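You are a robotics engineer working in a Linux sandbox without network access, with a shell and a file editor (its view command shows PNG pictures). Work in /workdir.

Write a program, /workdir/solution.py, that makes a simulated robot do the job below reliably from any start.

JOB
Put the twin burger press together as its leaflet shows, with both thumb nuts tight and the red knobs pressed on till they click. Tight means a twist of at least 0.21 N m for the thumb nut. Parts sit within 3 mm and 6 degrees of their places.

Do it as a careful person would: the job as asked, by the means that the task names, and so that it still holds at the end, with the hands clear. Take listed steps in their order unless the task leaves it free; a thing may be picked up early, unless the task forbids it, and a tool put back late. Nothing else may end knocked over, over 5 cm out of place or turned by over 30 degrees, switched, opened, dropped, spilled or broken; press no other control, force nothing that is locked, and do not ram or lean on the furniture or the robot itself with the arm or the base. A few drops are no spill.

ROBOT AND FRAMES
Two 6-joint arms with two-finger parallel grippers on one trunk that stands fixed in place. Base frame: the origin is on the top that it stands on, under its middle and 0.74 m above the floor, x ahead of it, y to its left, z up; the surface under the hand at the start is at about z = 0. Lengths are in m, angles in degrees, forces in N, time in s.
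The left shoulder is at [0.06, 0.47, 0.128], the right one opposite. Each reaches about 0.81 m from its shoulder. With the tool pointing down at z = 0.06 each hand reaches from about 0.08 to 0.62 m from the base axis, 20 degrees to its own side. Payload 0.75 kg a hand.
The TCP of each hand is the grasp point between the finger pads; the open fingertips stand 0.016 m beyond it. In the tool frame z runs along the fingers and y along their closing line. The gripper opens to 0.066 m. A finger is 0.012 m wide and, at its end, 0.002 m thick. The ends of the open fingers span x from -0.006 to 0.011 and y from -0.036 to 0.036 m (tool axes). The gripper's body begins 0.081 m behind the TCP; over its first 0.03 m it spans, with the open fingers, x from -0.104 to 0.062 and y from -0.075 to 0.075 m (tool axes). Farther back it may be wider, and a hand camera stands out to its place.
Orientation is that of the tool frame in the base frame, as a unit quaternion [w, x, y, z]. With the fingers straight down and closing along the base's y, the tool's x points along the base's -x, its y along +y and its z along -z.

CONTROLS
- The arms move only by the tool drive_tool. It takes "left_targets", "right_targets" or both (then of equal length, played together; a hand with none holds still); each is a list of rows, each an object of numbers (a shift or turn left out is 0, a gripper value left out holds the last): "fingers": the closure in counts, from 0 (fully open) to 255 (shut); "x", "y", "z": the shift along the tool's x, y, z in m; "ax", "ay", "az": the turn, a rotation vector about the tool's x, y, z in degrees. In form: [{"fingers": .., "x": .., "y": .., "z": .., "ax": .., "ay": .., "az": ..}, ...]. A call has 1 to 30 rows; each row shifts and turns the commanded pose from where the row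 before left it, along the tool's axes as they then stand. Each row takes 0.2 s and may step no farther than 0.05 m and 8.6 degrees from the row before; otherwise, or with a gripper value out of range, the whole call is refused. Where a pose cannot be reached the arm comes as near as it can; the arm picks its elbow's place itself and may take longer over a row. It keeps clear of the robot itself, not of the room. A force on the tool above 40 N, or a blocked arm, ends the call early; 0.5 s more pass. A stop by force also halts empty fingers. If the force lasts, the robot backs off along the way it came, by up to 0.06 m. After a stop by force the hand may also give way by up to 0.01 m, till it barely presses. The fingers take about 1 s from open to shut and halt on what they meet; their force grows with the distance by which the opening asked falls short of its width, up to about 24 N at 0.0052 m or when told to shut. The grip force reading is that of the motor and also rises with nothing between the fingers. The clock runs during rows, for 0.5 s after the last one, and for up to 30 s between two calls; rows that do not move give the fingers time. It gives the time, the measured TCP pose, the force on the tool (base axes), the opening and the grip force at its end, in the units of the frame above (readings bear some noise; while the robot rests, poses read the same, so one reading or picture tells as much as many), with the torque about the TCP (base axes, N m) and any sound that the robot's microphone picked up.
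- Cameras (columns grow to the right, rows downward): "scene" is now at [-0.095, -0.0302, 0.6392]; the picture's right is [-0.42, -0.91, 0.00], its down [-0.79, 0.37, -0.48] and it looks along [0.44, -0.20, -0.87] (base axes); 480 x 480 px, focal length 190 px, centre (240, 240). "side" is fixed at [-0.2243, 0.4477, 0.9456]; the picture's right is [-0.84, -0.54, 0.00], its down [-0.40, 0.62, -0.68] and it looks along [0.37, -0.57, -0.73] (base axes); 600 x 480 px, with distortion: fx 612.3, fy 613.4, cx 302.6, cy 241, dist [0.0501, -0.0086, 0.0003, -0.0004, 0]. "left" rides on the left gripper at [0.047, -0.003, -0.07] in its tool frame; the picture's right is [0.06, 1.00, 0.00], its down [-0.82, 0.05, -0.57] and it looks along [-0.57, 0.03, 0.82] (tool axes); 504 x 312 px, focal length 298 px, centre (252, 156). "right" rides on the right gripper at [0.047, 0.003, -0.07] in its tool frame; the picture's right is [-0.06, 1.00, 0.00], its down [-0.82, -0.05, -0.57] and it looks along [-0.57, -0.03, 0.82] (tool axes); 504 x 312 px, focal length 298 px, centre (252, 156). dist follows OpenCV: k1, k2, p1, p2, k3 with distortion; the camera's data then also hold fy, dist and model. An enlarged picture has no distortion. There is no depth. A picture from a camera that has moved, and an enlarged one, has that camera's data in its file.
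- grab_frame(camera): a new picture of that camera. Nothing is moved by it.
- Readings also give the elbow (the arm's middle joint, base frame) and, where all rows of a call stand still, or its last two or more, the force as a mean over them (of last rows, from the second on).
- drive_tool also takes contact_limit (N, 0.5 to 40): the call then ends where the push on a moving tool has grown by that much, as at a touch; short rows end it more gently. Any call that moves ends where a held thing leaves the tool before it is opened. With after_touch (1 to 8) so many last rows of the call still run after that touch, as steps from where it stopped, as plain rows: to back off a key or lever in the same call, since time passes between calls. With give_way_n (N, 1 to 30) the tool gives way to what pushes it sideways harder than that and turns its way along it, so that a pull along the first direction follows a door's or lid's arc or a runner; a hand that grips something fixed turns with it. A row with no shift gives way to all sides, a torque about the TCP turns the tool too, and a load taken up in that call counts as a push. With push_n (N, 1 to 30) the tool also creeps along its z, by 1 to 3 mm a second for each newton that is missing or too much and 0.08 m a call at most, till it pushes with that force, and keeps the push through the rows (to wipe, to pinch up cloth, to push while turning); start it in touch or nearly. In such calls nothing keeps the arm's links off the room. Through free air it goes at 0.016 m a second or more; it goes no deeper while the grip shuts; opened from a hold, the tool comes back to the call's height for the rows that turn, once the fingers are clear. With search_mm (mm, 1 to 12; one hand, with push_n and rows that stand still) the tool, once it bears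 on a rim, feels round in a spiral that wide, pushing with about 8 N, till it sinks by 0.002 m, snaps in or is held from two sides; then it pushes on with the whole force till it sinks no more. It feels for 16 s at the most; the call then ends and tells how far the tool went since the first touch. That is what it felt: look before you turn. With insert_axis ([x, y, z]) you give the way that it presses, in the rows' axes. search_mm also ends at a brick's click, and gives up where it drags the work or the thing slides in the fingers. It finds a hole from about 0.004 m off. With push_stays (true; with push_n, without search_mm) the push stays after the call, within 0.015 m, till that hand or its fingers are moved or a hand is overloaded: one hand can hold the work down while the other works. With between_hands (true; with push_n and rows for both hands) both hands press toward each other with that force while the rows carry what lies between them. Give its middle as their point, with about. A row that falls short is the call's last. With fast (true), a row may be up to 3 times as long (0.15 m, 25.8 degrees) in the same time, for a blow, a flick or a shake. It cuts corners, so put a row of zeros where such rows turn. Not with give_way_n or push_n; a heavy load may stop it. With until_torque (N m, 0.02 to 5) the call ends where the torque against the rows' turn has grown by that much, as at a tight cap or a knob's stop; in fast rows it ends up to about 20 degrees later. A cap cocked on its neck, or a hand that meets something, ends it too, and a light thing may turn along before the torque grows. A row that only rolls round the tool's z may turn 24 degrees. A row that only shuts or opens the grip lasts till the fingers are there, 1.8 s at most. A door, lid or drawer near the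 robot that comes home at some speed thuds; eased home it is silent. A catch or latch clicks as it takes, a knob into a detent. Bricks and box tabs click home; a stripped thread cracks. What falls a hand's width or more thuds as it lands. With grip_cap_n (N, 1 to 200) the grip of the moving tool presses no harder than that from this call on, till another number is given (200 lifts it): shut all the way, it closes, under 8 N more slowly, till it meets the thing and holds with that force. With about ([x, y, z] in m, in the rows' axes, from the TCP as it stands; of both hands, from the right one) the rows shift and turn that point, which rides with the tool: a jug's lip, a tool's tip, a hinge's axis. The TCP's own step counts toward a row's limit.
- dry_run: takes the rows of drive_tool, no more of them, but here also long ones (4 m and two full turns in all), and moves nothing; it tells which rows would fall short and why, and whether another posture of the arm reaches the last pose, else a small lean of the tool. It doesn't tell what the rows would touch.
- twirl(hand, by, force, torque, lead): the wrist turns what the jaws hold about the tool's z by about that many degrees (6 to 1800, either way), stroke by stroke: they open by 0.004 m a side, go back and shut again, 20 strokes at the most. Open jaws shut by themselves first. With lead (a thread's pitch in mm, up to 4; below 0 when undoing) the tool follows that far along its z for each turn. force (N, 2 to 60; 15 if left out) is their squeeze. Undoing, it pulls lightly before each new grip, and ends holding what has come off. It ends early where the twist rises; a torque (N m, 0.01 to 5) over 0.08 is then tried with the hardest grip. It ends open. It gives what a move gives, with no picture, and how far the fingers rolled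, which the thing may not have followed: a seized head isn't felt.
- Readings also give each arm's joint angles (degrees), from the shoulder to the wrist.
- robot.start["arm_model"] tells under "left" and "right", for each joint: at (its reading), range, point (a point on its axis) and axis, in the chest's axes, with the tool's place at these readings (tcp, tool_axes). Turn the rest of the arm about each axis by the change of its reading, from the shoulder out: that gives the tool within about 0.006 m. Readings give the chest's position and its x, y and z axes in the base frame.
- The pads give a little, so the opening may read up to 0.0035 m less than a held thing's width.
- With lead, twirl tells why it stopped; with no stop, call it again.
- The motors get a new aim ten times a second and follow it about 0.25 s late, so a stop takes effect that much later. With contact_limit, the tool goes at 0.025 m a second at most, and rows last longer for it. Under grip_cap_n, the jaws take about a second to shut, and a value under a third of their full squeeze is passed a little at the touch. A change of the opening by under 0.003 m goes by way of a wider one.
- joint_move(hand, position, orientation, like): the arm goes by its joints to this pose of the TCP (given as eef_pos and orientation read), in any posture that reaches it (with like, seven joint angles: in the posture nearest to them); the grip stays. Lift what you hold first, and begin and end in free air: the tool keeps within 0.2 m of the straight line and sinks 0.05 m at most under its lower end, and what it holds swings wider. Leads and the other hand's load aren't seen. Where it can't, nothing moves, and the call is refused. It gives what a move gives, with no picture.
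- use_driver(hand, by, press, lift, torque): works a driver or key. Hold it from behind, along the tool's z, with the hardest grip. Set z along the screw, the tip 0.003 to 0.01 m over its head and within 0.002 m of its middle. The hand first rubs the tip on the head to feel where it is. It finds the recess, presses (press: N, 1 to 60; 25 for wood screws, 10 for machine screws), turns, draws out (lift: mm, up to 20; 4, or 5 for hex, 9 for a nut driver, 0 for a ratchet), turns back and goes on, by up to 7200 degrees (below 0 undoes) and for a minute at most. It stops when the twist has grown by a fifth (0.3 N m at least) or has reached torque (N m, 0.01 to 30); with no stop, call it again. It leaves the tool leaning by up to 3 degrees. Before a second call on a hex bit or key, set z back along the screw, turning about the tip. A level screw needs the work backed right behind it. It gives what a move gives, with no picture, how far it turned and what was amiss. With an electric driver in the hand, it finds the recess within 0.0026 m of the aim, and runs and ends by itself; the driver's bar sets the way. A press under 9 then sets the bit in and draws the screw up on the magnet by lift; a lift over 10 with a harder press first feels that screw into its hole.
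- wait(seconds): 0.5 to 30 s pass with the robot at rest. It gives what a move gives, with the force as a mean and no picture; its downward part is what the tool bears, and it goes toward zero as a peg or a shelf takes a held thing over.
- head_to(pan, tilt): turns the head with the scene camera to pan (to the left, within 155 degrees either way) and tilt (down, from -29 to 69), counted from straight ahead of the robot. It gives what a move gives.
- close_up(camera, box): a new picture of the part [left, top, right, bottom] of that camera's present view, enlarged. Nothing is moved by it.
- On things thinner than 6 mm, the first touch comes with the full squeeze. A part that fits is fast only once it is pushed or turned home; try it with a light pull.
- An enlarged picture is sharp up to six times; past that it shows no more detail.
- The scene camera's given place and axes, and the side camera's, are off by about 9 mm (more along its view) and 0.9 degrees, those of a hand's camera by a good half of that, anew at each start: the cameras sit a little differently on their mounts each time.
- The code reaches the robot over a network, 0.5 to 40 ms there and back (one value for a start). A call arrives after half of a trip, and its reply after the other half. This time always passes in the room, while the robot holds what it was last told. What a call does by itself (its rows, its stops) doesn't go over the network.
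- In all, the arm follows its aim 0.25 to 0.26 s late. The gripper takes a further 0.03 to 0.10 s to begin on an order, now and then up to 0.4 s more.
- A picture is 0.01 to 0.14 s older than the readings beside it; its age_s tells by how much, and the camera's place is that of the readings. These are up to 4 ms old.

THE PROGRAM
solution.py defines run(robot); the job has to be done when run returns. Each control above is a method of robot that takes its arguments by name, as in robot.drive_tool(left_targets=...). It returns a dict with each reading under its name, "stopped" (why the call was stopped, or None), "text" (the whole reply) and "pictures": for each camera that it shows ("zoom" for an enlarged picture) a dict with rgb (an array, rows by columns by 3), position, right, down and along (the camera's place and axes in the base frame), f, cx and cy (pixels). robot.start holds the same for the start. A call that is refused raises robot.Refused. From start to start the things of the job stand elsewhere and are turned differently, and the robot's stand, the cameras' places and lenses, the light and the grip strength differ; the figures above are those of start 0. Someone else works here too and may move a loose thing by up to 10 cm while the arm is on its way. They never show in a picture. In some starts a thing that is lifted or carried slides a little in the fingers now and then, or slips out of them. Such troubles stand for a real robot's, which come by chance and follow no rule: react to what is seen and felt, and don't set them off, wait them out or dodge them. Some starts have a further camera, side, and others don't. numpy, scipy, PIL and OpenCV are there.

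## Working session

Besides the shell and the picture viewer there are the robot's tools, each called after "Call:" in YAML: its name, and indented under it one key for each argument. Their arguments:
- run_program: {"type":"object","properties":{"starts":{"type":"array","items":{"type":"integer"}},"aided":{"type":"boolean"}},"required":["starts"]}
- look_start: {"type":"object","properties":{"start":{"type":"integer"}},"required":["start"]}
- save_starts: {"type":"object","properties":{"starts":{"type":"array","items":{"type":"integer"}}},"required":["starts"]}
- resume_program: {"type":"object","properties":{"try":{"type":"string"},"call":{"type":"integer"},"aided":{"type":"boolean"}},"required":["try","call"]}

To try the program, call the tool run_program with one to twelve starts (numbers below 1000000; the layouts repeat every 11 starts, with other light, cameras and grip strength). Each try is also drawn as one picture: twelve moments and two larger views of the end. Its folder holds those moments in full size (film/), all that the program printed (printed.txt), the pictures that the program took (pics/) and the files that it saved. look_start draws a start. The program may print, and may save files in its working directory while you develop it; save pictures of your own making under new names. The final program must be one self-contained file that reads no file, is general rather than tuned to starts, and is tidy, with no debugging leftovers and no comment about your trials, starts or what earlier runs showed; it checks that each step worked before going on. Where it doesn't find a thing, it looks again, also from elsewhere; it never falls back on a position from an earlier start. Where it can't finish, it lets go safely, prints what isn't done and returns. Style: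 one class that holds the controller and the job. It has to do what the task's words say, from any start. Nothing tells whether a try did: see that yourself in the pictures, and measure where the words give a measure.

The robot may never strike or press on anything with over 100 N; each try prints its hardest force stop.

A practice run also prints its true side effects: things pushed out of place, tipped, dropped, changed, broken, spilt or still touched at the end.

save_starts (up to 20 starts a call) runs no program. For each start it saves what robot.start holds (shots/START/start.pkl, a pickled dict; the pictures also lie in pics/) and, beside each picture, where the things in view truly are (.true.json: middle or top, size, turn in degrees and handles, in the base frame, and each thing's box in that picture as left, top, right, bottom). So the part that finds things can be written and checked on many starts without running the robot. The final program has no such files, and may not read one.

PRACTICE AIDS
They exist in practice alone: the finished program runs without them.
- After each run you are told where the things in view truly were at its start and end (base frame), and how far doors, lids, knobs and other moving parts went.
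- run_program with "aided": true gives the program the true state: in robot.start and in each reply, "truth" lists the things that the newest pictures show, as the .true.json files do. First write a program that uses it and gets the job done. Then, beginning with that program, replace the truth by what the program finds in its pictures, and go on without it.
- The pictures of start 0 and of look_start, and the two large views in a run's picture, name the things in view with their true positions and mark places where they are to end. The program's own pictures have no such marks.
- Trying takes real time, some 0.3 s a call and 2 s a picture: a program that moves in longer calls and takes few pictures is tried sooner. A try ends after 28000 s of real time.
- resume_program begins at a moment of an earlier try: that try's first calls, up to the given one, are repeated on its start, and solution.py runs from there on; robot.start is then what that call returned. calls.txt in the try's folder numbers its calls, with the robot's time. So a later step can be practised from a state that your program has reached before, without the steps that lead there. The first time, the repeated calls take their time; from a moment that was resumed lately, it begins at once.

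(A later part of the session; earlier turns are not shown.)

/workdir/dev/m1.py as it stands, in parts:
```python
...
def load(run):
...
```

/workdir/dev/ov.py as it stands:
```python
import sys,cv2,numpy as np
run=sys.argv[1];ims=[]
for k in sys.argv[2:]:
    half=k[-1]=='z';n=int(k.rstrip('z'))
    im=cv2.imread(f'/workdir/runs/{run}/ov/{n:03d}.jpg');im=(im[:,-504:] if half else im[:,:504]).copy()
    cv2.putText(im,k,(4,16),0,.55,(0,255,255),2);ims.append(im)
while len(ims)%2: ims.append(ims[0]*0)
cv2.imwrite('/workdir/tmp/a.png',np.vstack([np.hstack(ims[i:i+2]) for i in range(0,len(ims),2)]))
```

View /workdir/runs/025_start32/film.png

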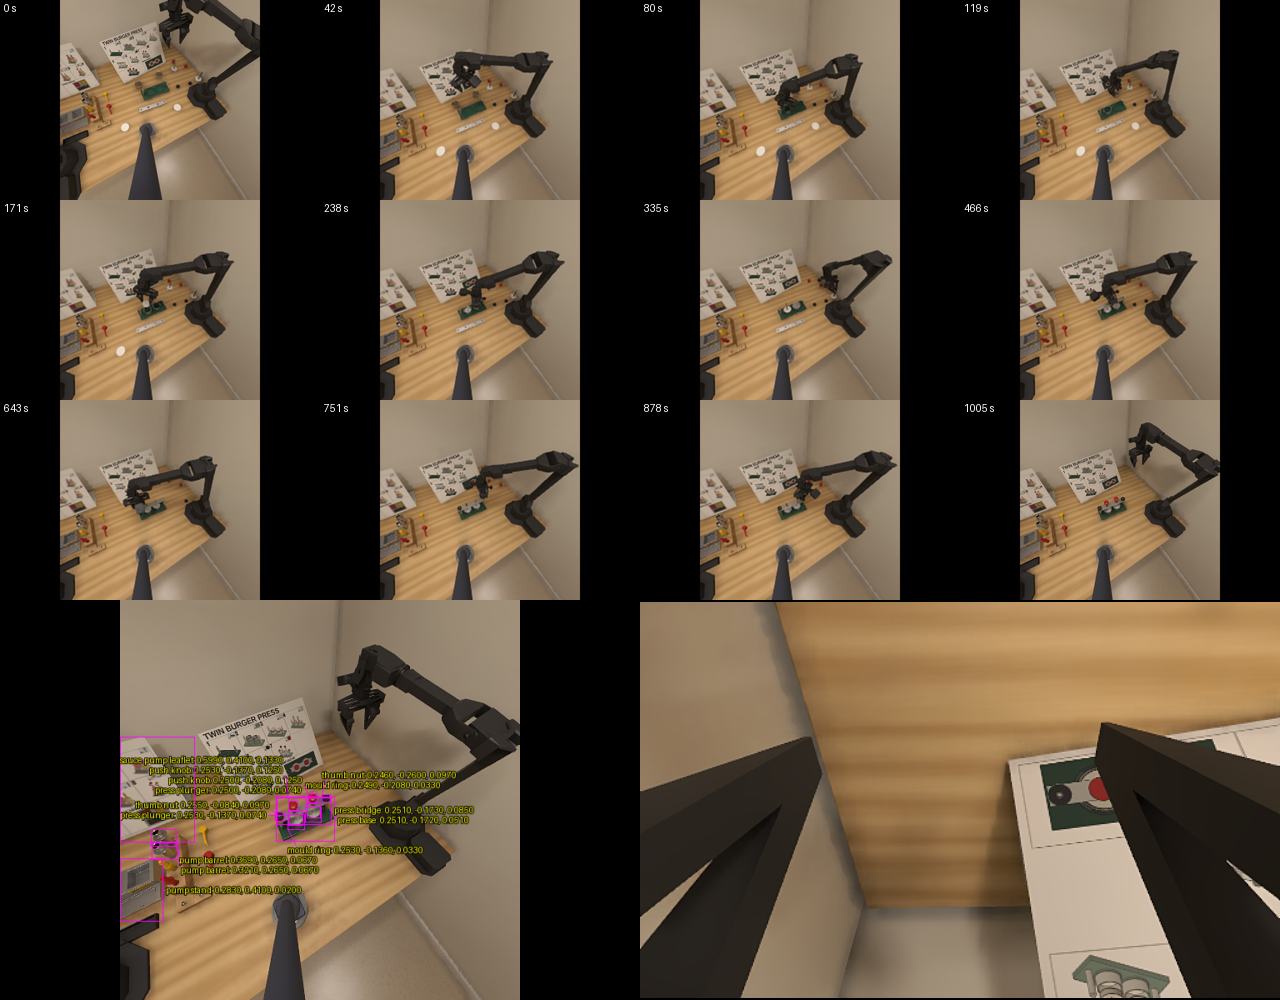

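Call:
run_program:
  starts: [33,34,35,36,37,38,39,40,41,42,43]

```text
start 33: the program ran to its end; ended at 923 s after 742 calls; force stops 0; side effects: none; picture: runs/026_start33/film.png
truly, at the start (base frame, m): press base middle [0.265, -0.21, 0.051], turned -90.0 degrees; press bridge middle [0.089, -0.279, 0.005], turned -180.0 degrees; mould ring middle [0.319, 0.08, 0.016], turned -7.0 degrees; mould disc middle [0.33, -0.006, 0.005], turned 10.0 degrees; press plunger middle [0.136, -0.077, 0.047], turned 132.0 degrees; mould ring middle [0.159, 0.114, 0.016], turned -7.0 degrees; mould disc middle [0.109, -0.2, 0.005], turned -34.0 degrees; press plunger middle [0.235, -0.411, 0.047], turned -27.0 degrees; thumb nut middle [0.318, -0.45, 0.008], turned -168.0 degrees; push knob middle [0.382, -0.3, 0.013], turned -65.0 degrees; thumb nut middle [0.036, -0.345, 0.008], turned -17.0 degrees; push knob middle [0.403, -0.405, 0.013], turned 122.0 degrees; mustard jar middle [0.29, 0.565, 0.053], turned -93.0 degrees; pump stand middle [0.283, 0.41, 0.02], turned -90.0 degrees; sauce pump leaflet middle [0.599, 0.41, 0.133], turned -90.0 degrees; pump barrel middle [0.369, 0.265, 0.067], turned 90.0 degrees
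truly, at the end (base frame, m): press base middle [0.261, -0.211, 0.051], turned -89.0 degrees; press bridge middle [0.262, -0.211, 0.085], turned -89.0 degrees; mould ring middle [0.261, -0.175, 0.033], turned -27.0 degrees; mould disc middle [0.261, -0.247, 0.022], turned 32.0 degrees; press plunger middle [0.261, -0.175, 0.074], turned -19.0 degrees; mould ring middle [0.262, -0.247, 0.033], turned -146.0 degrees; mould disc middle [0.261, -0.175, 0.022], turned 177.0 degrees; press plunger middle [0.263, -0.247, 0.074], turned 22.0 degrees; thumb nut middle [0.263, -0.299, 0.097], turned -115.0 degrees; push knob middle [0.261, -0.175, 0.125], turned -166.0 degrees; thumb nut middle [0.26, -0.123, 0.097], turned 19.0 degrees; push knob middle [0.263, -0.247, 0.125], turned -140.0 degrees; mustard jar middle [0.29, 0.565, 0.053], turned -93.0 degrees; pump stand middle [0.283, 0.41, 0.02], turned -90.0 degrees; sauce pump leaflet middle [0.599, 0.41, 0.133], turned -90.0 degrees; pump barrel middle [0.369, 0.265, 0.067], turned 90.0 degrees
The press is put together.

start 34: the program ran to its end; ended at 1062 s after 866 calls; force stops 0; side effects: none; picture: runs/026_start34/film.png
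truly, at the start (base frame, m): press base middle [0.26, -0.176, 0.051], turned -92.0 degrees; press bridge middle [0.058, -0.16, 0.005], turned 148.0 degrees; mould ring middle [0.278, 0.097, 0.016], turned 138.0 degrees; mould disc middle [0.385, 0.095, 0.005], turned -8.0 degrees; press plunger middle [0.173, -0.36, 0.047], turned 40.0 degrees; mould ring middle [0.397, -0.037, 0.016], turned 97.0 degrees; mould disc middle [0.191, 0.076, 0.005], turned -98.0 degrees; press plunger middle [0.231, -0.479, 0.047], turned -174.0 degrees; thumb nut middle [0.047, -0.338, 0.008], turned -101.0 degrees; push knob middle [0.301, -0.332, 0.013], turned -109.0 degrees; thumb nut middle [0.347, -0.194, 0.008], turned 27.0 degrees; push knob middle [0.352, -0.465, 0.013], turned 35.0 degrees; pump spout middle [0.369, 0.178, 0.011], turned -90.0 degrees; pump spout middle [0.259, 0.178, 0.011], turned -90.0 degrees; pump barrel middle [0.369, 0.265, 0.067], turned 90.0 degrees; pump barrel middle [0.321, 0.265, 0.067], turned 90.0 degrees
truly, at the end (base frame, m): press base middle [0.259, -0.176, 0.051], turned -92.0 degrees; press bridge middle [0.258, -0.177, 0.085], turned 88.0 degrees; mould ring middle [0.257, -0.212, 0.033], turned 129.0 degrees; mould disc middle [0.258, -0.212, 0.022], turned -100.0 degrees; press plunger middle [0.261, -0.141, 0.074], turned 168.0 degrees; mould ring middle [0.26, -0.14, 0.033], turned -9.0 degrees; mould disc middle [0.261, -0.14, 0.022], turned 58.0 degrees; press plunger middle [0.257, -0.212, 0.074], turned -104.0 degrees; thumb nut middle [0.255, -0.264, 0.097], turned 154.0 degrees; push knob middle [0.261, -0.141, 0.125], turned -171.0 degrees; thumb nut middle [0.262, -0.088, 0.097], turned -123.0 degrees; push knob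 middle [0.257, -0.212, 0.125], turned 104.0 degrees; pump stand middle [0.283, 0.41, 0.02], turned -90.0 degrees; pump barrel middle [0.321, 0.265, 0.067], turned 90.0 degrees; pump barrel middle [0.369, 0.265, 0.067], turned 90.0 degrees; pump plunger middle [0.273, 0.265, 0.061], turned 90.0 degrees
The press is put together.

start 35: the program ran to its end; ended at 996 s after 834 calls; force stops 0; side effects: none; picture: runs/026_start35/film.png
truly, at the start (base frame, m): press base middle [0.34, -0.202, 0.051], turned 96.0 degrees; press bridge middle [0.037, -0.3, 0.005], turned 86.0 degrees; mould ring middle [0.149, -0.043, 0.016], turned -151.0 degrees; mould disc middle [0.224, -0.186, 0.005], turned -105.0 degrees; press plunger middle [0.16, -0.573, 0.047], turned -58.0 degrees; mould ring middle [0.22, 0.054, 0.016], turned -176.0 degrees; mould disc middle [0.394, 0.007, 0.005], turned -170.0 degrees; press plunger middle [0.165, -0.402, 0.047], turned 108.0 degrees; thumb nut middle [0.486, -0.439, 0.008], turned -6.0 degrees; push knob middle [0.2, -0.334, 0.013], turned -147.0 degrees; thumb nut middle [0.39, -0.478, 0.008], turned -165.0 degrees; push knob middle [0.326, -0.507, 0.013], turned 119.0 degrees; mustard jar middle [0.34, 0.515, 0.053], turned -93.0 degrees; ketchup jar middle [0.24, 0.515, 0.053], turned -86.0 degrees; pump stand middle [0.333, 0.36, 0.02], turned -90.0 degrees; pump barrel middle [0.419, 0.215, 0.067], turned 90.0 degrees
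truly, at the end (base frame, m): press base middle [0.34, -0.202, 0.051], turned 96.0 degrees; press bridge middle [0.34, -0.203, 0.085], turned 96.0 degrees; mould ring middle [0.336, -0.166, 0.033], turned 84.0 degrees; mould disc middle [0.337, -0.166, 0.022], turned 48.0 degrees; press plunger middle [0.344, -0.238, 0.074], turned 45.0 degrees; mould ring middle [0.344, -0.238, 0.033], turned 169.0 degrees; mould disc middle [0.345, -0.237, 0.022], turned -11.0 degrees; press plunger middle [0.336, -0.166, 0.074], turned 76.0 degrees; thumb nut middle [0.33, -0.115, 0.097], turned -102.0 degrees; push knob middle [0.336, -0.166, 0.125], turned 100.0 degrees; thumb nut middle [0.35, -0.289, 0.097], turned -109.0 degrees; push knob middle [0.344, -0.238, 0.125], turned -154.0 degrees; mustard jar middle [0.34, 0.515, 0.053], turned -93.0 degrees; pump stand middle [0.333, 0.36, 0.02], turned -90.0 degrees; pump barrel middle [0.419, 0.215, 0.067], turned 90.0 degrees; pump barrel middle [0.371, 0.215, 0.067], turned 90.0 degrees
The press is put together.

start 36: the program ran to its end; ended at 931 s after 751 calls; force stops 0; side effects: none; picture: runs/026_start36/film.png
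truly, at the start (base frame, m): press base middle [0.239, -0.25, 0.051], turned -85.0 degrees; press bridge middle [0.316, 0.026, 0.005], turned -33.0 degrees; mould ring middle [0.359, -0.244, 0.016], turned -102.0 degrees; mould disc middle [0.095, 0.016, 0.005], turned 113.0 degrees; press plunger middle [0.268, -0.455, 0.047], turned 170.0 degrees; mould ring middle [0.082, -0.3, 0.016], turned 158.0 degrees; mould disc middle [0.087, -0.132, 0.005], turned 146.0 degrees; press plunger middle [0.375, -0.145, 0.047], turned 161.0 degrees; thumb nut middle [0.184, -0.514, 0.008], turned 81.0 degrees; push knob middle [0.335, -0.368, 0.013], turned -174.0 degrees; thumb nut middle [0.304, -0.531, 0.008], turned 118.0 degrees; push knob middle [0.37, -0.449, 0.013], turned 3.0 degrees; mustard jar middle [0.29, 0.565, 0.053], turned -93.0 degrees; sauce pump leaflet middle [0.599, 0.41, 0.133], turned -90.0 degrees; pump stand middle [0.283, 0.41, 0.02], turned -90.0 degrees; pump barrel middle [0.369, 0.265, 0.067], turned 90.0 degrees
truly, at the end (base frame, m): press base middle [0.239, -0.25, 0.051], turned -85.0 degrees; press bridge middle [0.239, -0.25, 0.085], turned -85.0 degrees; mould ring middle [0.236, -0.214, 0.033], turned -179.0 degrees; mould disc middle [0.242, -0.285, 0.022], turned 106.0 degrees; press plunger middle [0.242, -0.285, 0.074], turned -117.0 degrees; mould ring middle [0.242, -0.286, 0.033], turned 150.0 degrees; mould disc middle [0.237, -0.214, 0.022], turned -84.0 degrees; press plunger middle [0.236, -0.214, 0.074], turned 45.0 degrees; thumb nut middle [0.231, -0.162, 0.097], turned 3.0 degrees; push knob middle [0.236, -0.214, 0.125], turned 99.0 degrees; thumb nut middle [0.246, -0.338, 0.097], turned 106.0 degrees; push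 knob middle [0.242, -0.285, 0.125], turned 77.0 degrees; sauce pump leaflet middle [0.599, 0.41, 0.133], turned -90.0 degrees; pump stand middle [0.283, 0.41, 0.02], turned -90.0 degrees; pump barrel middle [0.369, 0.265, 0.067], turned 90.0 degrees; pump barrel middle [0.321, 0.265, 0.067], turned 90.0 degrees
Setback with a ring: the arm stopped: stopped in row 9 (right hand): the held thing left the tool; the commanded pose is now the measured one.
Setback with a disc: the arm stopped: stopped in row 8 (right hand): the held thing left the tool; the commanded pose is now the measured one.
Setback with a nut: the nut is not where it was.
The press is put together.

start 37: the program ran to its end; ended at 1063 s after 850 calls; force stops 0; side effects: none; picture: runs/026_start37/film.png
truly, at the start (base frame, m): press base middle [0.192, -0.173, 0.051], turned -17.0 degrees; press bridge middle [0.398, -0.017, 0.005], turned -87.0 degrees; mould ring middle [0.356, -0.303, 0.016], turned 26.0 degrees; mould disc middle [0.32, 0.099, 0.005], turned 172.0 degrees; press plunger middle [0.212, -0.021, 0.047], turned -147.0 degrees; mould ring middle [0.328, 0.001, 0.016], turned -100.0 degrees; mould disc middle [0.22, 0.095, 0.005], turned 48.0 degrees; press plunger middle [0.107, -0.301, 0.047], turned -123.0 degrees; thumb nut middle [0.005, -0.355, 0.008], turned -100.0 degrees; push knob middle [0.495, -0.429, 0.013], turned -101.0 degrees; thumb nut middle [0.323, -0.485, 0.008], turned -39.0 degrees; push knob middle [0.198, -0.426, 0.013], turned -134.0 degrees; pump spout middle [0.309, 0.178, 0.011], turned -90.0 degrees; pump spout middle [0.419, 0.178, 0.011], turned -90.0 degrees; pump barrel middle [0.371, 0.265, 0.067], turned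 90.0 degrees; pump barrel middle [0.419, 0.265, 0.067], turned 90.0 degrees
truly, at the end (base frame, m): press base middle [0.191, -0.174, 0.051], turned -17.0 degrees; press bridge middle [0.192, -0.175, 0.085], turned 163.0 degrees; mould ring middle [0.226, -0.184, 0.033], turned 118.0 degrees; mould disc middle [0.227, -0.183, 0.022], turned -85.0 degrees; press plunger middle [0.226, -0.185, 0.074], turned -76.0 degrees; mould ring middle [0.157, -0.164, 0.033], turned -136.0 degrees; mould disc middle [0.157, -0.164, 0.022], turned -1.0 degrees; press plunger middle [0.158, -0.164, 0.074], turned 20.0 degrees; thumb nut middle [0.107, -0.149, 0.097], turned -108.0 degrees; push knob middle [0.226, -0.185, 0.125], turned 113.0 degrees; thumb nut middle [0.276, -0.199, 0.097], turned 93.0 degrees; push knob middle [0.158, -0.164, 0.125], turned -61.0 degrees; mustard jar middle [0.34, 0.565, 0.053], turned -93.0 degrees; ketchup jar middle [0.24, 0.565, 0.053], turned -86.0 degrees; pump stand middle [0.333, 0.41, 0.02], turned -90.0 degrees; drip pan middle [0.216, 0.41, 0.008], turned -92.0 degrees
The press is put together.

start 38: the program ran to its end; ended at 1122 s after 910 calls; force stops 0; side effects: none; picture: runs/026_start38/film.png
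truly, at the start (base frame, m): press base middle [0.223, -0.216, 0.051], turned -5.0 degrees; press bridge middle [0.408, -0.284, 0.005], turned -75.0 degrees; mould ring middle [0.074, -0.094, 0.016], turned 93.0 degrees; mould disc middle [0.195, 0.071, 0.005], turned 80.0 degrees; press plunger middle [0.148, -0.379, 0.047], turned -83.0 degrees; mould ring middle [0.24, -0.064, 0.016], turned -153.0 degrees; mould disc middle [0.396, -0.114, 0.005], turned 85.0 degrees; press plunger middle [0.387, -0.47, 0.047], turned 87.0 degrees; thumb nut middle [0.234, -0.309, 0.008], turned 92.0 degrees; push knob middle [0.195, -0.507, 0.013], turned -141.0 degrees; thumb nut middle [0.255, -0.419, 0.008], turned 137.0 degrees; push knob middle [0.405, -0.585, 0.013], turned -40.0 degrees; mustard jar middle [0.34, 0.515, 0.053], turned -93.0 degrees; pump stand middle [0.333, 0.36, 0.02], turned -90.0 degrees; ketchup jar middle [0.24, 0.515, 0.053], turned -86.0 degrees; screw collar middle [0.325, 0.603, 0.009], turned 90.0 degrees
truly, at the end (base frame, m): press base middle [0.222, -0.222, 0.051], turned -7.0 degrees; press bridge middle [0.223, -0.222, 0.085], turned 172.0 degrees; mould ring middle [0.258, -0.226, 0.033], turned -136.0 degrees; mould disc middle [0.187, -0.217, 0.022], turned 101.0 degrees; press plunger middle [0.188, -0.217, 0.074], turned -16.0 degrees; mould ring middle [0.187, -0.216, 0.033], turned 169.0 degrees; mould disc middle [0.259, -0.225, 0.022], turned -85.0 degrees; press plunger middle [0.259, -0.226, 0.074], turned -120.0 degrees; thumb nut middle [0.135, -0.21, 0.097], turned 126.0 degrees; push knob middle [0.188, -0.217, 0.125], turned -8.0 degrees; thumb nut middle [0.31, -0.233, 0.097], turned -110.0 degrees; push knob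 middle [0.259, -0.226, 0.125], turned 55.0 degrees; mustard jar middle [0.34, 0.515, 0.053], turned -93.0 degrees; pump stand middle [0.333, 0.36, 0.02], turned -90.0 degrees; ketchup jar middle [0.24, 0.515, 0.053], turned -86.0 degrees; screw collar middle [0.325, 0.603, 0.009], turned 90.0 degrees
Setback with a disc: the disc is not where it was.
Setback with a disc: the disc has shifted in the fingers.
The press is put together.

start 39: the program ran to its end; ended at 994 s after 826 calls; force stops 0; side effects: none; picture: runs/026_start39/film.png
truly, at the start (base frame, m): press base middle [0.303, -0.265, 0.051], turned -93.0 degrees; press bridge middle [0.212, -0.268, 0.005], turned -89.0 degrees; mould ring middle [0.319, -0.104, 0.016], turned 90.0 degrees; mould disc middle [0.289, -0.005, 0.005], turned 26.0 degrees; press plunger middle [0.311, -0.502, 0.047], turned 116.0 degrees; mould ring middle [0.101, -0.288, 0.016], turned 144.0 degrees; mould disc middle [0.15, 0.115, 0.005], turned -43.0 degrees; press plunger middle [0.158, -0.548, 0.047], turned -123.0 degrees; thumb nut middle [0.401, -0.219, 0.008], turned -122.0 degrees; push knob middle [0.399, -0.364, 0.013], turned 172.0 degrees; thumb nut middle [0.361, -0.42, 0.008], turned -23.0 degrees; push knob middle [0.499, -0.457, 0.013], turned 34.0 degrees; mustard jar middle [0.34, 0.515, 0.053], turned -93.0 degrees; pump stand middle [0.333, 0.36, 0.02], turned -90.0 degrees; ketchup jar middle [0.24, 0.515, 0.053], turned -86.0 degrees; screw collar middle [0.325, 0.603, 0.009], turned 90.0 degrees
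truly, at the end (base frame, m): press base middle [0.303, -0.265, 0.051], turned -93.0 degrees; press bridge middle [0.304, -0.265, 0.085], turned -93.0 degrees; mould ring middle [0.305, -0.228, 0.033], turned -11.0 degrees; mould disc middle [0.306, -0.229, 0.022], turned -101.0 degrees; press plunger middle [0.306, -0.229, 0.074], turned 44.0 degrees; mould ring middle [0.301, -0.301, 0.033], turned 123.0 degrees; mould disc middle [0.301, -0.301, 0.022], turned -86.0 degrees; press plunger middle [0.302, -0.3, 0.074], turned 25.0 degrees; thumb nut middle [0.308, -0.177, 0.097], turned 107.0 degrees; push knob middle [0.306, -0.229, 0.125], turned 81.0 degrees; thumb nut middle [0.298, -0.352, 0.097], turned 19.0 degrees; push knob middle [0.302, -0.3, 0.125], turned 103.0 degrees; mustard jar middle [0.34, 0.515, 0.053], turned -93.0 degrees; pump stand middle [0.333, 0.36, 0.02], turned -90.0 degrees; ketchup jar middle [0.24, 0.515, 0.053], turned -86.0 degrees; screw collar middle [0.325, 0.603, 0.009], turned 90.0 degrees
The press is put together.

start 40: the program ran to its end; ended at 1104 s after 871 calls; force stops 0; side effects: none; picture: runs/026_start40/film.png
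truly, at the start (base frame, m): press base middle [0.306, -0.248, 0.051], turned -95.0 degrees; press bridge middle [0.203, -0.233, 0.005], turned -88.0 degrees; mould ring middle [0.071, -0.191, 0.016], turned 72.0 degrees; mould disc middle [0.234, -0.063, 0.005], turned 45.0 degrees; press plunger middle [0.517, -0.5, 0.047], turned 49.0 degrees; mould ring middle [0.415, -0.185, 0.016], turned -125.0 degrees; mould disc middle [0.358, 0.071, 0.005], turned 88.0 degrees; press plunger middle [0.421, -0.475, 0.047], turned 48.0 degrees; thumb nut middle [0.219, -0.429, 0.008], turned 157.0 degrees; push knob middle [0.415, -0.279, 0.013], turned 158.0 degrees; thumb nut middle [0.43, -0.342, 0.008], turned -112.0 degrees; push knob middle [0.248, -0.572, 0.013], turned -147.0 degrees; pump spout middle [0.309, 0.128, 0.011], turned -90.0 degrees; pump plunger middle [0.275, 0.215, 0.061], turned 90.0 degrees; pump plunger middle [0.323, 0.215, 0.061], turned 90.0 degrees; pump barrel middle [0.371, 0.215, 0.067], turned 90.0 degrees
truly, at the end (base frame, m): press base middle [0.304, -0.248, 0.051], turned -94.0 degrees; press bridge middle [0.304, -0.247, 0.085], turned -94.0 degrees; mould ring middle [0.301, -0.283, 0.033], turned 32.0 degrees; mould disc middle [0.307, -0.211, 0.022], turned -127.0 degrees; press plunger middle [0.301, -0.283, 0.074], turned 114.0 degrees; mould ring middle [0.306, -0.211, 0.033], turned 139.0 degrees; mould disc middle [0.301, -0.282, 0.022], turned -55.0 degrees; press plunger middle [0.307, -0.211, 0.074], turned -30.0 degrees; thumb nut middle [0.297, -0.336, 0.097], turned -165.0 degrees; push knob middle [0.307, -0.211, 0.125], turned 52.0 degrees; thumb nut middle [0.31, -0.16, 0.097], turned 107.0 degrees; push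 knob middle [0.301, -0.283, 0.125], turned -142.0 degrees; pump stand middle [0.333, 0.36, 0.02], turned -90.0 degrees; drip pan middle [0.216, 0.36, 0.008], turned -92.0 degrees; pump barrel middle [0.371, 0.215, 0.067], turned 90.0 degrees; pump plunger middle [0.323, 0.215, 0.061], turned 90.0 degrees
Setback with a ring: the arm stopped: stopped in row 7 (right hand): the held thing left the tool; the commanded pose is now the measured one.
The press is put together.

start 41: the program ran to its end; ended at 958 s after 773 calls; force stops 0; side effects: none; picture: runs/026_start41/film.png
truly, at the start (base frame, m): press base middle [0.211, -0.104, 0.051], turned 1.0 degrees; press bridge middle [0.085, -0.288, 0.005], turned 87.0 degrees; mould ring middle [0.39, -0.023, 0.016], turned -26.0 degrees; mould disc middle [0.432, -0.178, 0.005], turned 141.0 degrees; press plunger middle [0.312, -0.355, 0.047], turned 84.0 degrees; mould ring middle [0.437, -0.334, 0.016], turned 105.0 degrees; mould disc middle [0.297, 0.008, 0.005], turned 84.0 degrees; press plunger middle [0.23, -0.541, 0.047], turned -53.0 degrees; thumb nut middle [0.457, -0.443, 0.008], turned -173.0 degrees; push knob middle [0.184, -0.352, 0.013], turned 67.0 degrees; thumb nut middle [0.201, -0.442, 0.008], turned 54.0 degrees; push knob middle [0.3, -0.28, 0.013], turned -126.0 degrees; mustard jar middle [0.34, 0.515, 0.053], turned -93.0 degrees; pump stand middle [0.333, 0.36, 0.02], turned -90.0 degrees; ketchup jar middle [0.24, 0.515, 0.053], turned -86.0 degrees; pump barrel middle [0.419, 0.215, 0.067], turned 90.0 degrees
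truly, at the end (base frame, m): press base middle [0.211, -0.107, 0.051], turned 1.0 degrees; press bridge middle [0.211, -0.107, 0.085], turned 0.0 degrees; mould ring middle [0.247, -0.107, 0.033], turned 66.0 degrees; mould disc middle [0.175, -0.107, 0.022], turned 148.0 degrees; press plunger middle [0.247, -0.106, 0.074], turned -136.0 degrees; mould ring middle [0.175, -0.107, 0.033], turned 126.0 degrees; mould disc middle [0.248, -0.107, 0.022], turned -143.0 degrees; press plunger middle [0.175, -0.107, 0.074], turned -12.0 degrees; thumb nut middle [0.123, -0.108, 0.097], turned -157.0 degrees; push knob middle [0.175, -0.107, 0.125], turned 49.0 degrees; thumb nut middle [0.299, -0.106, 0.097], turned -174.0 degrees; push knob middle [0.247, -0.106, 0.125], turned -5.0 degrees; mustard jar middle [0.34, 0.515, 0.053], turned -93.0 degrees; pump stand middle [0.333, 0.36, 0.02], turned -90.0 degrees; ketchup jar middle [0.24, 0.515, 0.053], turned -86.0 degrees; pump barrel middle [0.419, 0.215, 0.067], turned 90.0 degrees
The press is put together.

start 42: the program ran to its end; ended at 982 s after 808 calls; force stops 0; side effects: none; picture: runs/026_start42/film.png
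truly, at the start (base frame, m): press base middle [0.333, -0.275, 0.051], turned -86.0 degrees; press bridge middle [0.093, -0.167, 0.005], turned 143.0 degrees; mould ring middle [0.515, 0.013, 0.016], turned 21.0 degrees; mould disc middle [0.311, 0.075, 0.005], turned -96.0 degrees; press plunger middle [0.224, -0.427, 0.047], turned 34.0 degrees; mould ring middle [0.288, -0.062, 0.016], turned 100.0 degrees; mould disc middle [0.125, -0.038, 0.005], turned -168.0 degrees; press plunger middle [0.392, -0.506, 0.047], turned 88.0 degrees; thumb nut middle [0.265, -0.515, 0.008], turned 14.0 degrees; push knob middle [0.157, -0.296, 0.013], turned -99.0 degrees; thumb nut middle [0.244, -0.353, 0.008], turned -115.0 degrees; push knob middle [0.378, -0.429, 0.013], turned -95.0 degrees; mustard jar middle [0.34, 0.565, 0.053], turned -93.0 degrees; pump stand middle [0.333, 0.41, 0.02], turned -90.0 degrees; ketchup jar middle [0.24, 0.565, 0.053], turned -86.0 degrees; pump barrel middle [0.419, 0.265, 0.067], turned 90.0 degrees
truly, at the end (base frame, m): press base middle [0.331, -0.275, 0.051], turned -85.0 degrees; press bridge middle [0.331, -0.274, 0.085], turned 94.0 degrees; mould ring middle [0.334, -0.311, 0.033], turned -86.0 degrees; mould disc middle [0.333, -0.31, 0.022], turned 159.0 degrees; press plunger middle [0.329, -0.238, 0.074], turned -53.0 degrees; mould ring middle [0.328, -0.238, 0.033], turned -8.0 degrees; mould disc middle [0.329, -0.239, 0.022], turned 76.0 degrees; press plunger middle [0.334, -0.31, 0.074], turned 130.0 degrees; thumb nut middle [0.338, -0.363, 0.097], turned -2.0 degrees; push knob middle [0.329, -0.238, 0.125], turned 45.0 degrees; thumb nut middle [0.324, -0.187, 0.097], turned 13.0 degrees; push knob middle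 [0.334, -0.31, 0.125], turned -3.0 degrees; pump stand middle [0.333, 0.41, 0.02], turned -90.0 degrees; pump barrel middle [0.419, 0.265, 0.067], turned 90.0 degrees; pump barrel middle [0.371, 0.265, 0.067], turned 90.0 degrees; pump plunger middle [0.323, 0.265, 0.061], turned 90.0 degrees
The press is put together.

start 43: the program ran to its end; ended at 1135 s after 1114 calls; force stops 0; side effects: none; picture: runs/026_start43/film.png
truly, at the start (base frame, m): press base middle [0.252, -0.171, 0.051], turned -92.0 degrees; press bridge middle [0.147, -0.105, 0.005], turned 84.0 degrees; mould ring middle [0.355, -0.075, 0.016], turned -170.0 degrees; mould disc middle [0.092, 0.12, 0.005], turned 26.0 degrees; press plunger middle [0.195, -0.537, 0.047], turned 153.0 degrees; mould ring middle [0.37, -0.266, 0.016], turned -102.0 degrees; mould disc middle [0.059, -0.254, 0.005], turned 1.0 degrees; press plunger middle [0.379, -0.415, 0.047], turned -69.0 degrees; thumb nut middle [0.207, -0.35, 0.008], turned 175.0 degrees; push knob middle [0.357, -0.524, 0.013], turned -105.0 degrees; thumb nut middle [0.19, -0.454, 0.008], turned -88.0 degrees; push knob middle [0.459, -0.457, 0.013], turned 162.0 degrees; mustard jar middle [0.29, 0.565, 0.053], turned -93.0 degrees; sauce pump leaflet middle [0.599, 0.41, 0.133], turned -90.0 degrees; pump stand middle [0.283, 0.41, 0.02], turned -90.0 degrees; pump barrel middle [0.369, 0.265, 0.067], turned 90.0 degrees
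truly, at the end (base frame, m): press base middle [0.248, -0.172, 0.051], turned -90.0 degrees; press bridge middle [0.249, -0.172, 0.085], turned 90.0 degrees; mould ring middle [0.248, -0.136, 0.033], turned 88.0 degrees; mould disc middle [0.249, -0.208, 0.022], turned -8.0 degrees; press plunger middle [0.249, -0.208, 0.074], turned -81.0 degrees; mould ring middle [0.248, -0.208, 0.033], turned -84.0 degrees; mould disc middle [0.249, -0.135, 0.022], turned -161.0 degrees; press plunger middle [0.249, -0.136, 0.074], turned -140.0 degrees; thumb nut middle [0.249, -0.084, 0.097], turned 55.0 degrees; push knob middle [0.249, -0.208, 0.125], turned -101.0 degrees; thumb nut middle [0.248, -0.26, 0.097], turned 13.0 degrees; push knob middle [0.249, -0.136, 0.125], turned 91.0 degrees; mustard jar middle [0.29, 0.565, 0.053], turned -93.0 degrees; sauce pump leaflet middle [0.599, 0.41, 0.133], turned -90.0 degrees; pump stand middle [0.283, 0.41, 0.02], turned -90.0 degrees; pump barrel middle [0.369, 0.265, 0.067], turned 90.0 degrees
Setback with a plunger: the plunger is not where it was.
Setback with a plunger: the plunger has slipped.
Setback with a plunger: the arm stopped: stopped in row 1 (right hand): the held thing left the tool; the commanded pose is now the measured one.
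Setback with a plunger: the arm stopped: stopped in row 11 (right hand): the held thing left the tool; the commanded pose is now the measured one.
The press is put together.
```

```bash
cd /workdir; python3 - <<'E'
import re,glob
for s in range(33,44):
    L=open(f'runs/026_start{s}/log.txt').read()
    out=[]
    for blk in L.split('>> tighten')[1:]:
        blk=blk.split('>> do_step')[0]
        rolls=re.findall(r'roll (-?\d+) twist (\S+)',blk)
        back=[t for a,t in rolls if int(a)<-100]
        small=[(a,t) for a,t in rolls if 0<int(a)<=20]
        out.append(f"n={len(small)} fr {back[-2:]} last "+' '.join(f'{a}:{t}' for a,t in small[-4:]))
    print(s,' | '.join(out), 'snaps',len(re.findall('heard: snap',L)),'real',L.split('real')[-1].strip()[:4])
E
for s in 36 38 40 43; do echo "== $s"; grep -B4 -A0 "!!" runs/026_start$s/log.txt | grep -v DRY | cut -c1-190; done
```

```text
33 n=27 fr ['0.03', '-0.01'] last 20:0.07 18:0.2 8:0.18 10:0.29 | n=14 fr ['-0.02', '0.07'] last 20:0.07 19:0.18 10:0.15 13:0.35 snaps 2 real 1456
34 n=36 fr ['0.01', '0.01'] last 20:0.02 20:0.04 20:0.11 16:0.34 | n=23 fr ['-0.01', '-0.02'] last 20:0.01 20:0.1 17:0.25 5:0.33 snaps 2 real 1597
35 n=32 fr ['0.06', '0.02'] last 6:0.22 7:0.21 8:0.28 3:0.3 | n=24 fr ['0.02', '-0.02'] last 20:0.25 5:0.21 8:0.21 8:0.4 snaps 2 real 1537
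36 n=19 fr ['-0.05', '0.01'] last 20:0.05 19:0.22 6:0.17 10:0.28 | n=16 fr ['0.03', '0.03'] last 11:0.3 3:0.28 3:0.29 3:0.36 snaps 2 real 1440
37 n=26 fr ['-0.0', '0.03'] last 19:0.09 16:0.13 13:0.25 4:0.34 | n=18 fr ['0.01', '0.02'] last 20:0.02 20:0.03 20:0.03 20:0.31 snaps 2 real 1671
38 n=22 fr ['0.02', '0.01'] last 20:0.04 20:0.05 20:0.11 15:0.34 | n=23 fr ['-0.01', '-0.01'] last 5:0.28 3:0.17 10:0.15 12:0.42 snaps 2 real 1647
39 n=31 fr ['-0.02', '-0.0'] last 20:0.02 20:0.06 18:0.12 14:0.29 | n=24 fr ['0.02', '0.01'] last 20:0.04 20:0.06 19:0.22 7:0.33 snaps 2 real 1616
40 n=21 fr ['-0.03', '0.03'] last 20:-0.02 20:0.01 20:0.14 14:0.31 | n=23 fr ['0.03', '-0.02'] last 20:0.02 20:0.01 20:0.14 13:0.31 snaps 2 real 1613
41 n=22 fr ['0.06', '0.03'] last 20:0.1 16:0.22 6:0.26 3:0.35 | n=14 fr ['-0.01', '-0.02'] last 20:0.01 20:0.04 19:0.16 10:0.29 snaps 2 real 1452
42 n=22 fr ['0.01', '0.04'] last 20:0.05 20:0.07 19:0.16 12:0.35 | n=25 fr ['-0.0', '0.02'] last 20:0.07 19:0.23 7:0.09 18:0.4 snaps 2 real 1565
43 n=21 fr ['0.02', '0.03'] last 17:0.24 5:0.28 3:0.28 3:0.31 | n=11 fr ['0.0', '0.02'] last 20:0.06 19:-0.02 20:0.1 16:0.32 snaps 2 real 1804
== 36
 107  130.3   >> insert ring -1
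 108  130.3    choose q [ 48.8   5.2 122.5  -5.2  69.3 -14.2] lean 18 room 1.00
 109  132.9    CALL drive_tool {} stopped in row 9 (right hand): the held thing left the tool; the commanded pose is now the measured one tool [ 195.1 -264.1  116.2] open 0.0
 109  132.9    move 11 to [ 247.8 -281.3  145.1] err [-52.7  17.2 -28.9] lag 0.0 F [ 1.1  2.8 -0.4]
 109  132.9    !! insert the arm stopped: stopped in row 9 (right hand): the held thing left the tool; the commanded pose is now the measured one
--
 229  272.8    fit#60 base ok 0.95 at [ 242.1 -253.     0. ] d [ 0.1 -0.1  0. ] tilt [-0.  0.] yaw 93.8
 229  272.8    fit#61 ring ok 0.94 at [ 244.6 -288.5   17. ] d [0. 0. 0.] tilt [0.1 0. ] on base [-35.6  -0.2  17. ] 
 230  275.2    CALL drive_tool {} stopped in row 8 (right hand): the held thing left the tool; the commanded pose is now the measured one tool [ 243.  -288.2   97.7] open 0.0
 230  275.2    move 9 to [ 245.9 -287.1   79.9] err [-2.9 -1.1 17.7] lag 0.0 F [ 0.9  0.1 -1.6]
 230  275.2    !! insert the arm stopped: stopped in row 8 (right hand): the held thing left the tool; the commanded pose is now the measured one
--
 403  489.6    fit#108 nut ok 0.98 at [ 181.8 -515.7    0. ] d [-0.5  1.4  0. ] tilt [-0. -0.] 
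 405  492.5    move 7 to [ 200.6 -509.2   36.9] err [0.1 2.5 0. ] lag 1.7 F [ 0.1 -0.   1.6]
 407  492.5    fit#109 nut NO 0.01 0.06 at [ 181.8 -515.7    0. ] d [0. 0. 0.] tilt [-0. -0.] 
 407  492.5    FORGET nut
 407  492.5    !! take the nut is not where it was
== 38
 134  157.5    fit#52 disc ok 0.90 at [ 387.9 -101.2   -0. ] d [-0.9  5.4 -0. ] tilt [0. 0.] 
 136  160.6    move 7 to [389.9 -99.   36. ] err [2.  0.2 0.8] lag 1.1 F [0.9 0.7 1.3]
 138  160.6    fit#53 disc NO 0.07 0.12 at [ 387.9 -101.2   -0. ] d [0. 0. 0.] tilt [0. 0.] 
 138  160.6    FORGET disc
 138  160.6    !! take the disc is not where it was
--
 174  206.7    move 19 to [ 180.6 -203.1  133.7] err [-1.5  2.6  7.6] lag 0.8 F [1.6 3.1 0.1]
 177  206.7    fit#58 disc ok 0.96 at [ 178.1 -201.3  122.5] d [-0. -0.  0.] tilt [-0.5 -1.5] in hand [ 1.5  0.1 18.7] 1 
 177  206.7    fit#59 base ok 0.94 at [ 215.4 -207.6    0. ] d [-0.1 -0.2 -0. ] tilt [-0.1  0.1] yaw 175.3
 177  206.7    fit#60 ring ok 0.97 at [ 179.8 -204.2   17. ] d [ 0. -0.  0.] tilt [-0.1 -0.1] on base [35.8 -0.4 17.1] 
 177  206.7    !! insert the disc has shifted in the fingers
== 40
 115  147.4    move 4 to [  63.2 -189.8   31. ] err [ 0.9  0.7 -0.3] lag 1.4 F [-0.3  0.1  1.9]
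 116  149.0    grip 0 -> 58.5
 117  151.4    CALL drive_tool {} stopped in row 7 (right hand): the held thing left the tool; the commanded pose is now the measured one tool [  64.1 -189.3   60.2] open 0.0
 117  151.4    move 5 to [  64.1 -189.2   60.6] err [ 0.  -0.1 -0.4] lag 0.0 F [-0.1  0.5 -2.3]
 117  151.4    !! take the arm stopped: stopped in row 7 (right hand): the held thing left the tool; the commanded pose is now the measured one
== 43
 416  302.2    fit#73 plunger ok 0.95 at [ 378.1 -432.8   -0. ] d [-1.8 -2.  -0. ] tilt [0. 0.] 
 418  305.4    move 8 to [ 381.  -432.4  121. ] err [ 0.2 -1.   1.3] lag 0.5 F [0.1 0.1 1.7]
 420  305.4    fit#74 plunger NO 0.03 0.05 at [ 378.1 -432.8   -0. ] d [0. 0. 0.] tilt [0. 0.] 
 420  305.4    FORGET plunger
 420  305.4    !! take the plunger is not where it was
--
 539  444.4    move 3 to [ 320.5 -439.4   82. ] err [-0.5 -0.5  0.3] lag 0.5 F [ 0.2 -0.1  1.8]
 540  445.7    grip 0 -> 11.1
 541  447.6    move 5 to [ 319.8 -439.9  112.2] err [-0.7 -0.1 -2.2] lag 0.3 F [ 0.6  0.  -3.5]
 543  447.6    fit#99 plunger NO 0.35 0.40 0.40 at [ 316.4 -440.9   27.8] d [0. 0. 0.] tilt [0.3 0.3] in hand [ 2.6  0.  82.1] 0 
 543  447.6    !! take the plunger has slipped
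--
 545  451.7    move 8 to [ 319.4 -440.   160. ] err [1.2 1.2 0.7] lag 0.4 F [ 0.5  0.1 -2.1]
 545  451.7    >> search
 546  452.5     CALL drive_tool {} stopped in row 1 (right hand): the held thing left the tool; the commanded pose is now the measured one tool [ 320.8 -438.4  162.4] open 0.0
 546  452.5     move 8 to [ 340. -440.  270.] err [ -19.2    1.6 -107.6] lag 0.0 F [ 0.2 -0.2  0.7]
 546  452.5     !! search the arm stopped: stopped in row 1 (right hand): the held thing left the tool; the commanded pose is now the measured one
--
 578  482.8   >> insert plunger -1
 579  482.8    choose q [ 51.6  -1.7 115.6   0.3  66.3 -15.6] lean 0 room 2.80
 580  485.8    CALL drive_tool {} stopped in row 11 (right hand): the held thing left the tool; the commanded pose is now the measured one tool [ 330.6 -410.7  211.7] open 0.0
 580  485.8    move 20 to [ 260.9 -215.1  196. ] err [  69.7 -195.6   15.7] lag 0.0 F [2.6 0.  0.4]
 580  485.8    !! insert the arm stopped: stopped in row 11 (right hand): the held thing left the tool; the commanded pose is now the measured one
```

```bash
cd /workdir; python3 - <<'E'
import pickle,re,numpy as np
np.set_printoptions(precision=3,suppress=True,linewidth=160)
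for s in (33,36,38,42):
    raw=pickle.load(open(f'runs/026_start{s}/raw.pkl','rb'))
    T=np.array([r['left_ft_torque'] for n,c,k,r in raw[5:] if 'left_ft_torque' in r])
    L=open(f'runs/026_start{s}/log.txt').read()
    print(s,'left arm at rest: mean',T.mean(0),'sd',T.std(0),'lag1 corr',np.corrcoef(T[1:,2],T[:-1,2])[0,1].round(2))
    for blk in L.split('>> tighten')[1:]:
        rolls=[(int(a),float(t)) for a,t in re.findall(r'roll (-?\d+) twist ([-\d.]+)',blk.split('>> do_step')[0])]
        free=[t for a,t in rolls if 0<a<=20][:-6];back=[t for a,t in rolls if a<-100];fw=[t for a,t in rolls if a>100]
        print('   slow free',np.mean(free).round(3),np.std(free).round(3),'back',np.mean(back).round(3),'fast',np.mean(fw).round(3),[r for r in rolls[-9:]])
print([k for k in raw[-30][3] if k.startswith('right')])
E
```

```text
33 left arm at rest: mean [-0.     0.002  0.   ] sd [0.02  0.021 0.021] lag1 corr -0.03
   slow free 0.048 0.027 back 0.006 fast 0.038 [(20, 0.08), (17, 0.03), (20, 0.02), (20, 0.07), (18, 0.01), (20, 0.07), (18, 0.2), (8, 0.18), (10, 0.29)]
   slow free 0.036 0.017 back 0.016 fast 0.039 [(20, 0.03), (20, 0.02), (20, 0.0), (-316, 0.07), (20, 0.02), (20, 0.07), (19, 0.18), (10, 0.15), (13, 0.35)]
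36 left arm at rest: mean [ 0.001 -0.001  0.001] sd [0.02  0.021 0.021] lag1 corr 0.06
   slow free 0.045 0.018 back -0.016 fast 0.042 [(20, 0.04), (19, 0.06), (17, 0.04), (-317, 0.01), (20, 0.04), (20, 0.05), (19, 0.22), (6, 0.17), (10, 0.28)]
   slow free 0.044 0.005 back 0.018 fast 0.069 [(-314, 0.03), (20, 0.05), (20, 0.04), (20, 0.08), (19, 0.18), (11, 0.3), (3, 0.28), (3, 0.29), (3, 0.36)]
38 left arm at rest: mean [ 0.     0.    -0.001] sd [0.021 0.02  0.021] lag1 corr -0.04
   slow free 0.035 0.028 back 0.002 fast 0.03 [(20, 0.07), (19, 0.03), (20, 0.02), (20, 0.02), (20, 0.04), (-316, 0.01), (20, 0.05), (20, 0.11), (15, 0.34)]
   slow free 0.042 0.019 back -0.003 fast 0.042 [(20, 0.04), (-318, -0.01), (20, 0.03), (20, 0.1), (16, 0.24), (5, 0.28), (3, 0.17), (10, 0.15), (12, 0.42)]
42 left arm at rest: mean [ 0.  0. -0.] sd [0.02  0.021 0.02 ] lag1 corr 0.01
   slow free 0.051 0.021 back 0.01 fast 0.042 [(19, 0.04), (20, 0.06), (-312, 0.04), (20, 0.05), (20, 0.02), (20, 0.05), (20, 0.07), (19, 0.16), (12, 0.35)]
   slow free 0.044 0.022 back 0.011 fast 0.045 [(20, 0.06), (20, 0.05), (-314, 0.02), (20, 0.02), (20, 0.04), (20, 0.07), (19, 0.23), (7, 0.09), (18, 0.4)]
['right_eef_pos', 'right_orientation', 'right_contact_force', 'right_mean force', 'right_ft_torque', 'right_grip_width', 'right_gripper_force', 'right_joint angles', 'right_elbow', "right joints allow a turn about the tool's z of"]
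```

```bash
cd /workdir; awk '$1>=420 && $1<=612' runs/026_start43/log.txt | grep -vE "DRY| move |grip |choose" | cut -c1-135 | awk 'NR<=8 || /!!|fit#9[0-9]|fit#10[0-9]|>>/' | head -44; python3 dev/ov.py 026_start43 98 99 99z 100
```

```text
 420  305.4    fit#74 plunger NO 0.03 0.05 at [ 378.1 -432.8   -0. ] d [0. 0. 0.] tilt [0. 0.] 
 420  305.4    FORGET plunger
 420  305.4    !! take the plunger is not where it was
 420  305.4   >> recover 1 plunger False
 424  310.8    >> seek_on_press plunger 1
 424  310.8    >> search
 432  313.4     fit#75 plunger ok 0.82 at [ 351.6 -479.1   -0. ] d [ 3.3 -4.  -0. ] tilt [-0.  0.] 
 432  313.4   >> mend_rings
 437  318.9   >> take plunger
 455  341.3   >> insert plunger 1
 463  352.1    >> lower_in plunger 1
 481  373.0    fit#90 ring ok 0.85 at [ 263.7 -146.9   17.1] d [-0.1  0.1  0. ] tilt [ 0.5 -0.3] on base [35.8  0.5 16.9] 
 481  373.0   >> let_go plunger base
 486  378.4   fit#91 base ok 0.88 at [ 261.7 -183.1    0. ] d [ 0.1 -0.5 -0. ] tilt [ 0.1 -0.2] yaw 86.1
 486  378.4   fit#92 plunger ok 0.93 at [ 263.  -147.3   27.1] d [-1.2 -0.  -0. ] tilt [ 0.2 -0.2] on base [35.9  1.1 27. ] 
 486  378.4  >> do_step plunger -1
 486  378.4   >> take plunger
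 495  388.1    fit#93 plunger ok 0.93 at [ 190.5 -548.    -0. ] d [-0.6 -0.7 -0. ] tilt [0. 0.] 
 499  391.2    fit#94 plunger ok 0.98 at [ 190.7 -547.6   -0. ] d [ 0.2  0.4 -0. ] tilt [0. 0.] 
 512  408.6    fit#95 plunger ok 0.99 at [ 204.3 -539.8   25.3] d [-0.  -0.3 -0.3] tilt [ 0.3 -0. ] in hand [-31.9  -0.3  74.1] 30 
 512  408.6   >> set_aside plunger
 516  412.2    fit#96 plunger ok 0.99 at [ 316.6 -439.7   24.2] d [ 0.   0.  -0.1] tilt [-0.1  0.1] in hand [-31.9  -0.3  74.2] 30 
 520  419.2    >> let_go plunger None
 523  424.3   >> take plunger
 528  430.0    fit#97 plunger ok 0.94 at [ 317.3 -440.4    0. ] d [-0.3 -2.2  0. ] tilt [0. 0.] 
 532  432.9    fit#98 plunger ok 0.92 at [ 317.5 -439.8    0. ] d [0.2 0.6 0. ] tilt [0. 0.] 
 543  447.6    fit#99 plunger NO 0.35 0.40 0.40 at [ 316.4 -440.9   27.8] d [0. 0. 0.] tilt [0.3 0.3] in hand [ 2.6  0.  82.1] 0 
 543  447.6    !! take the plunger has slipped
 543  447.6   >> recover -1 plunger False
 545  451.7    >> search
 546  452.5     !! search the arm stopped: stopped in row 1 (right hand): the held thing left the tool; the commanded pose is now the m
 546  452.5   >> recover -1 plunger True
 550  458.2    >> seek_on_press plunger -1
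 550  458.2    >> search
 558  460.5     fit#100 plunger ok 0.78 at [ 316.9 -465.1   -0. ] d [ 4.  -3.2 -0. ] tilt [-0. -0.] 
 558  460.5   >> take plunger
 563  465.3    fit#101 plunger ok 0.95 at [ 316.9 -466.8    0. ] d [-0.  -1.7  0. ] tilt [0. 0.] 
 567  468.1    fit#102 plunger ok 0.91 at [ 317.1 -466.5    0. ] d [0.2 0.3 0. ] tilt [ 0. -0.] 
 578  482.8    fit#103 plunger ok 0.90 at [ 315.  -466.    28.9] d [ 0.4 -0.2 -0. ] tilt [0.1 0.1] in hand [ 3.4 -0.2 81.1] 0 
 578  482.8   >> insert plunger -1
 580  485.8    !! insert the arm stopped: stopped in row 11 (right hand): the held thing left the tool; the commanded pose is now the m
 580  485.8   >> recover -1 plunger False
 584  491.6    >> seek_on_press plunger -1
 584  491.6    >> search[ WARN:0@0.012] global loadsave.cpp:275 findDecoder imread_('/workdir/runs/026_start43/ov/100.jpg'): can't open/read file: check file path/integrity
Traceback (most recent call last):
  File "/workdir/dev/ov.py", line 5, in <module>
    im=cv2.imread(f'/workdir/runs/{run}/ov/{n:03d}.jpg');im=(im[:,-504:] if half else im[:,:504]).copy()
                                                                                      ~~^^^^^^^^
TypeError: 'NoneType' object is not subscriptable
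```

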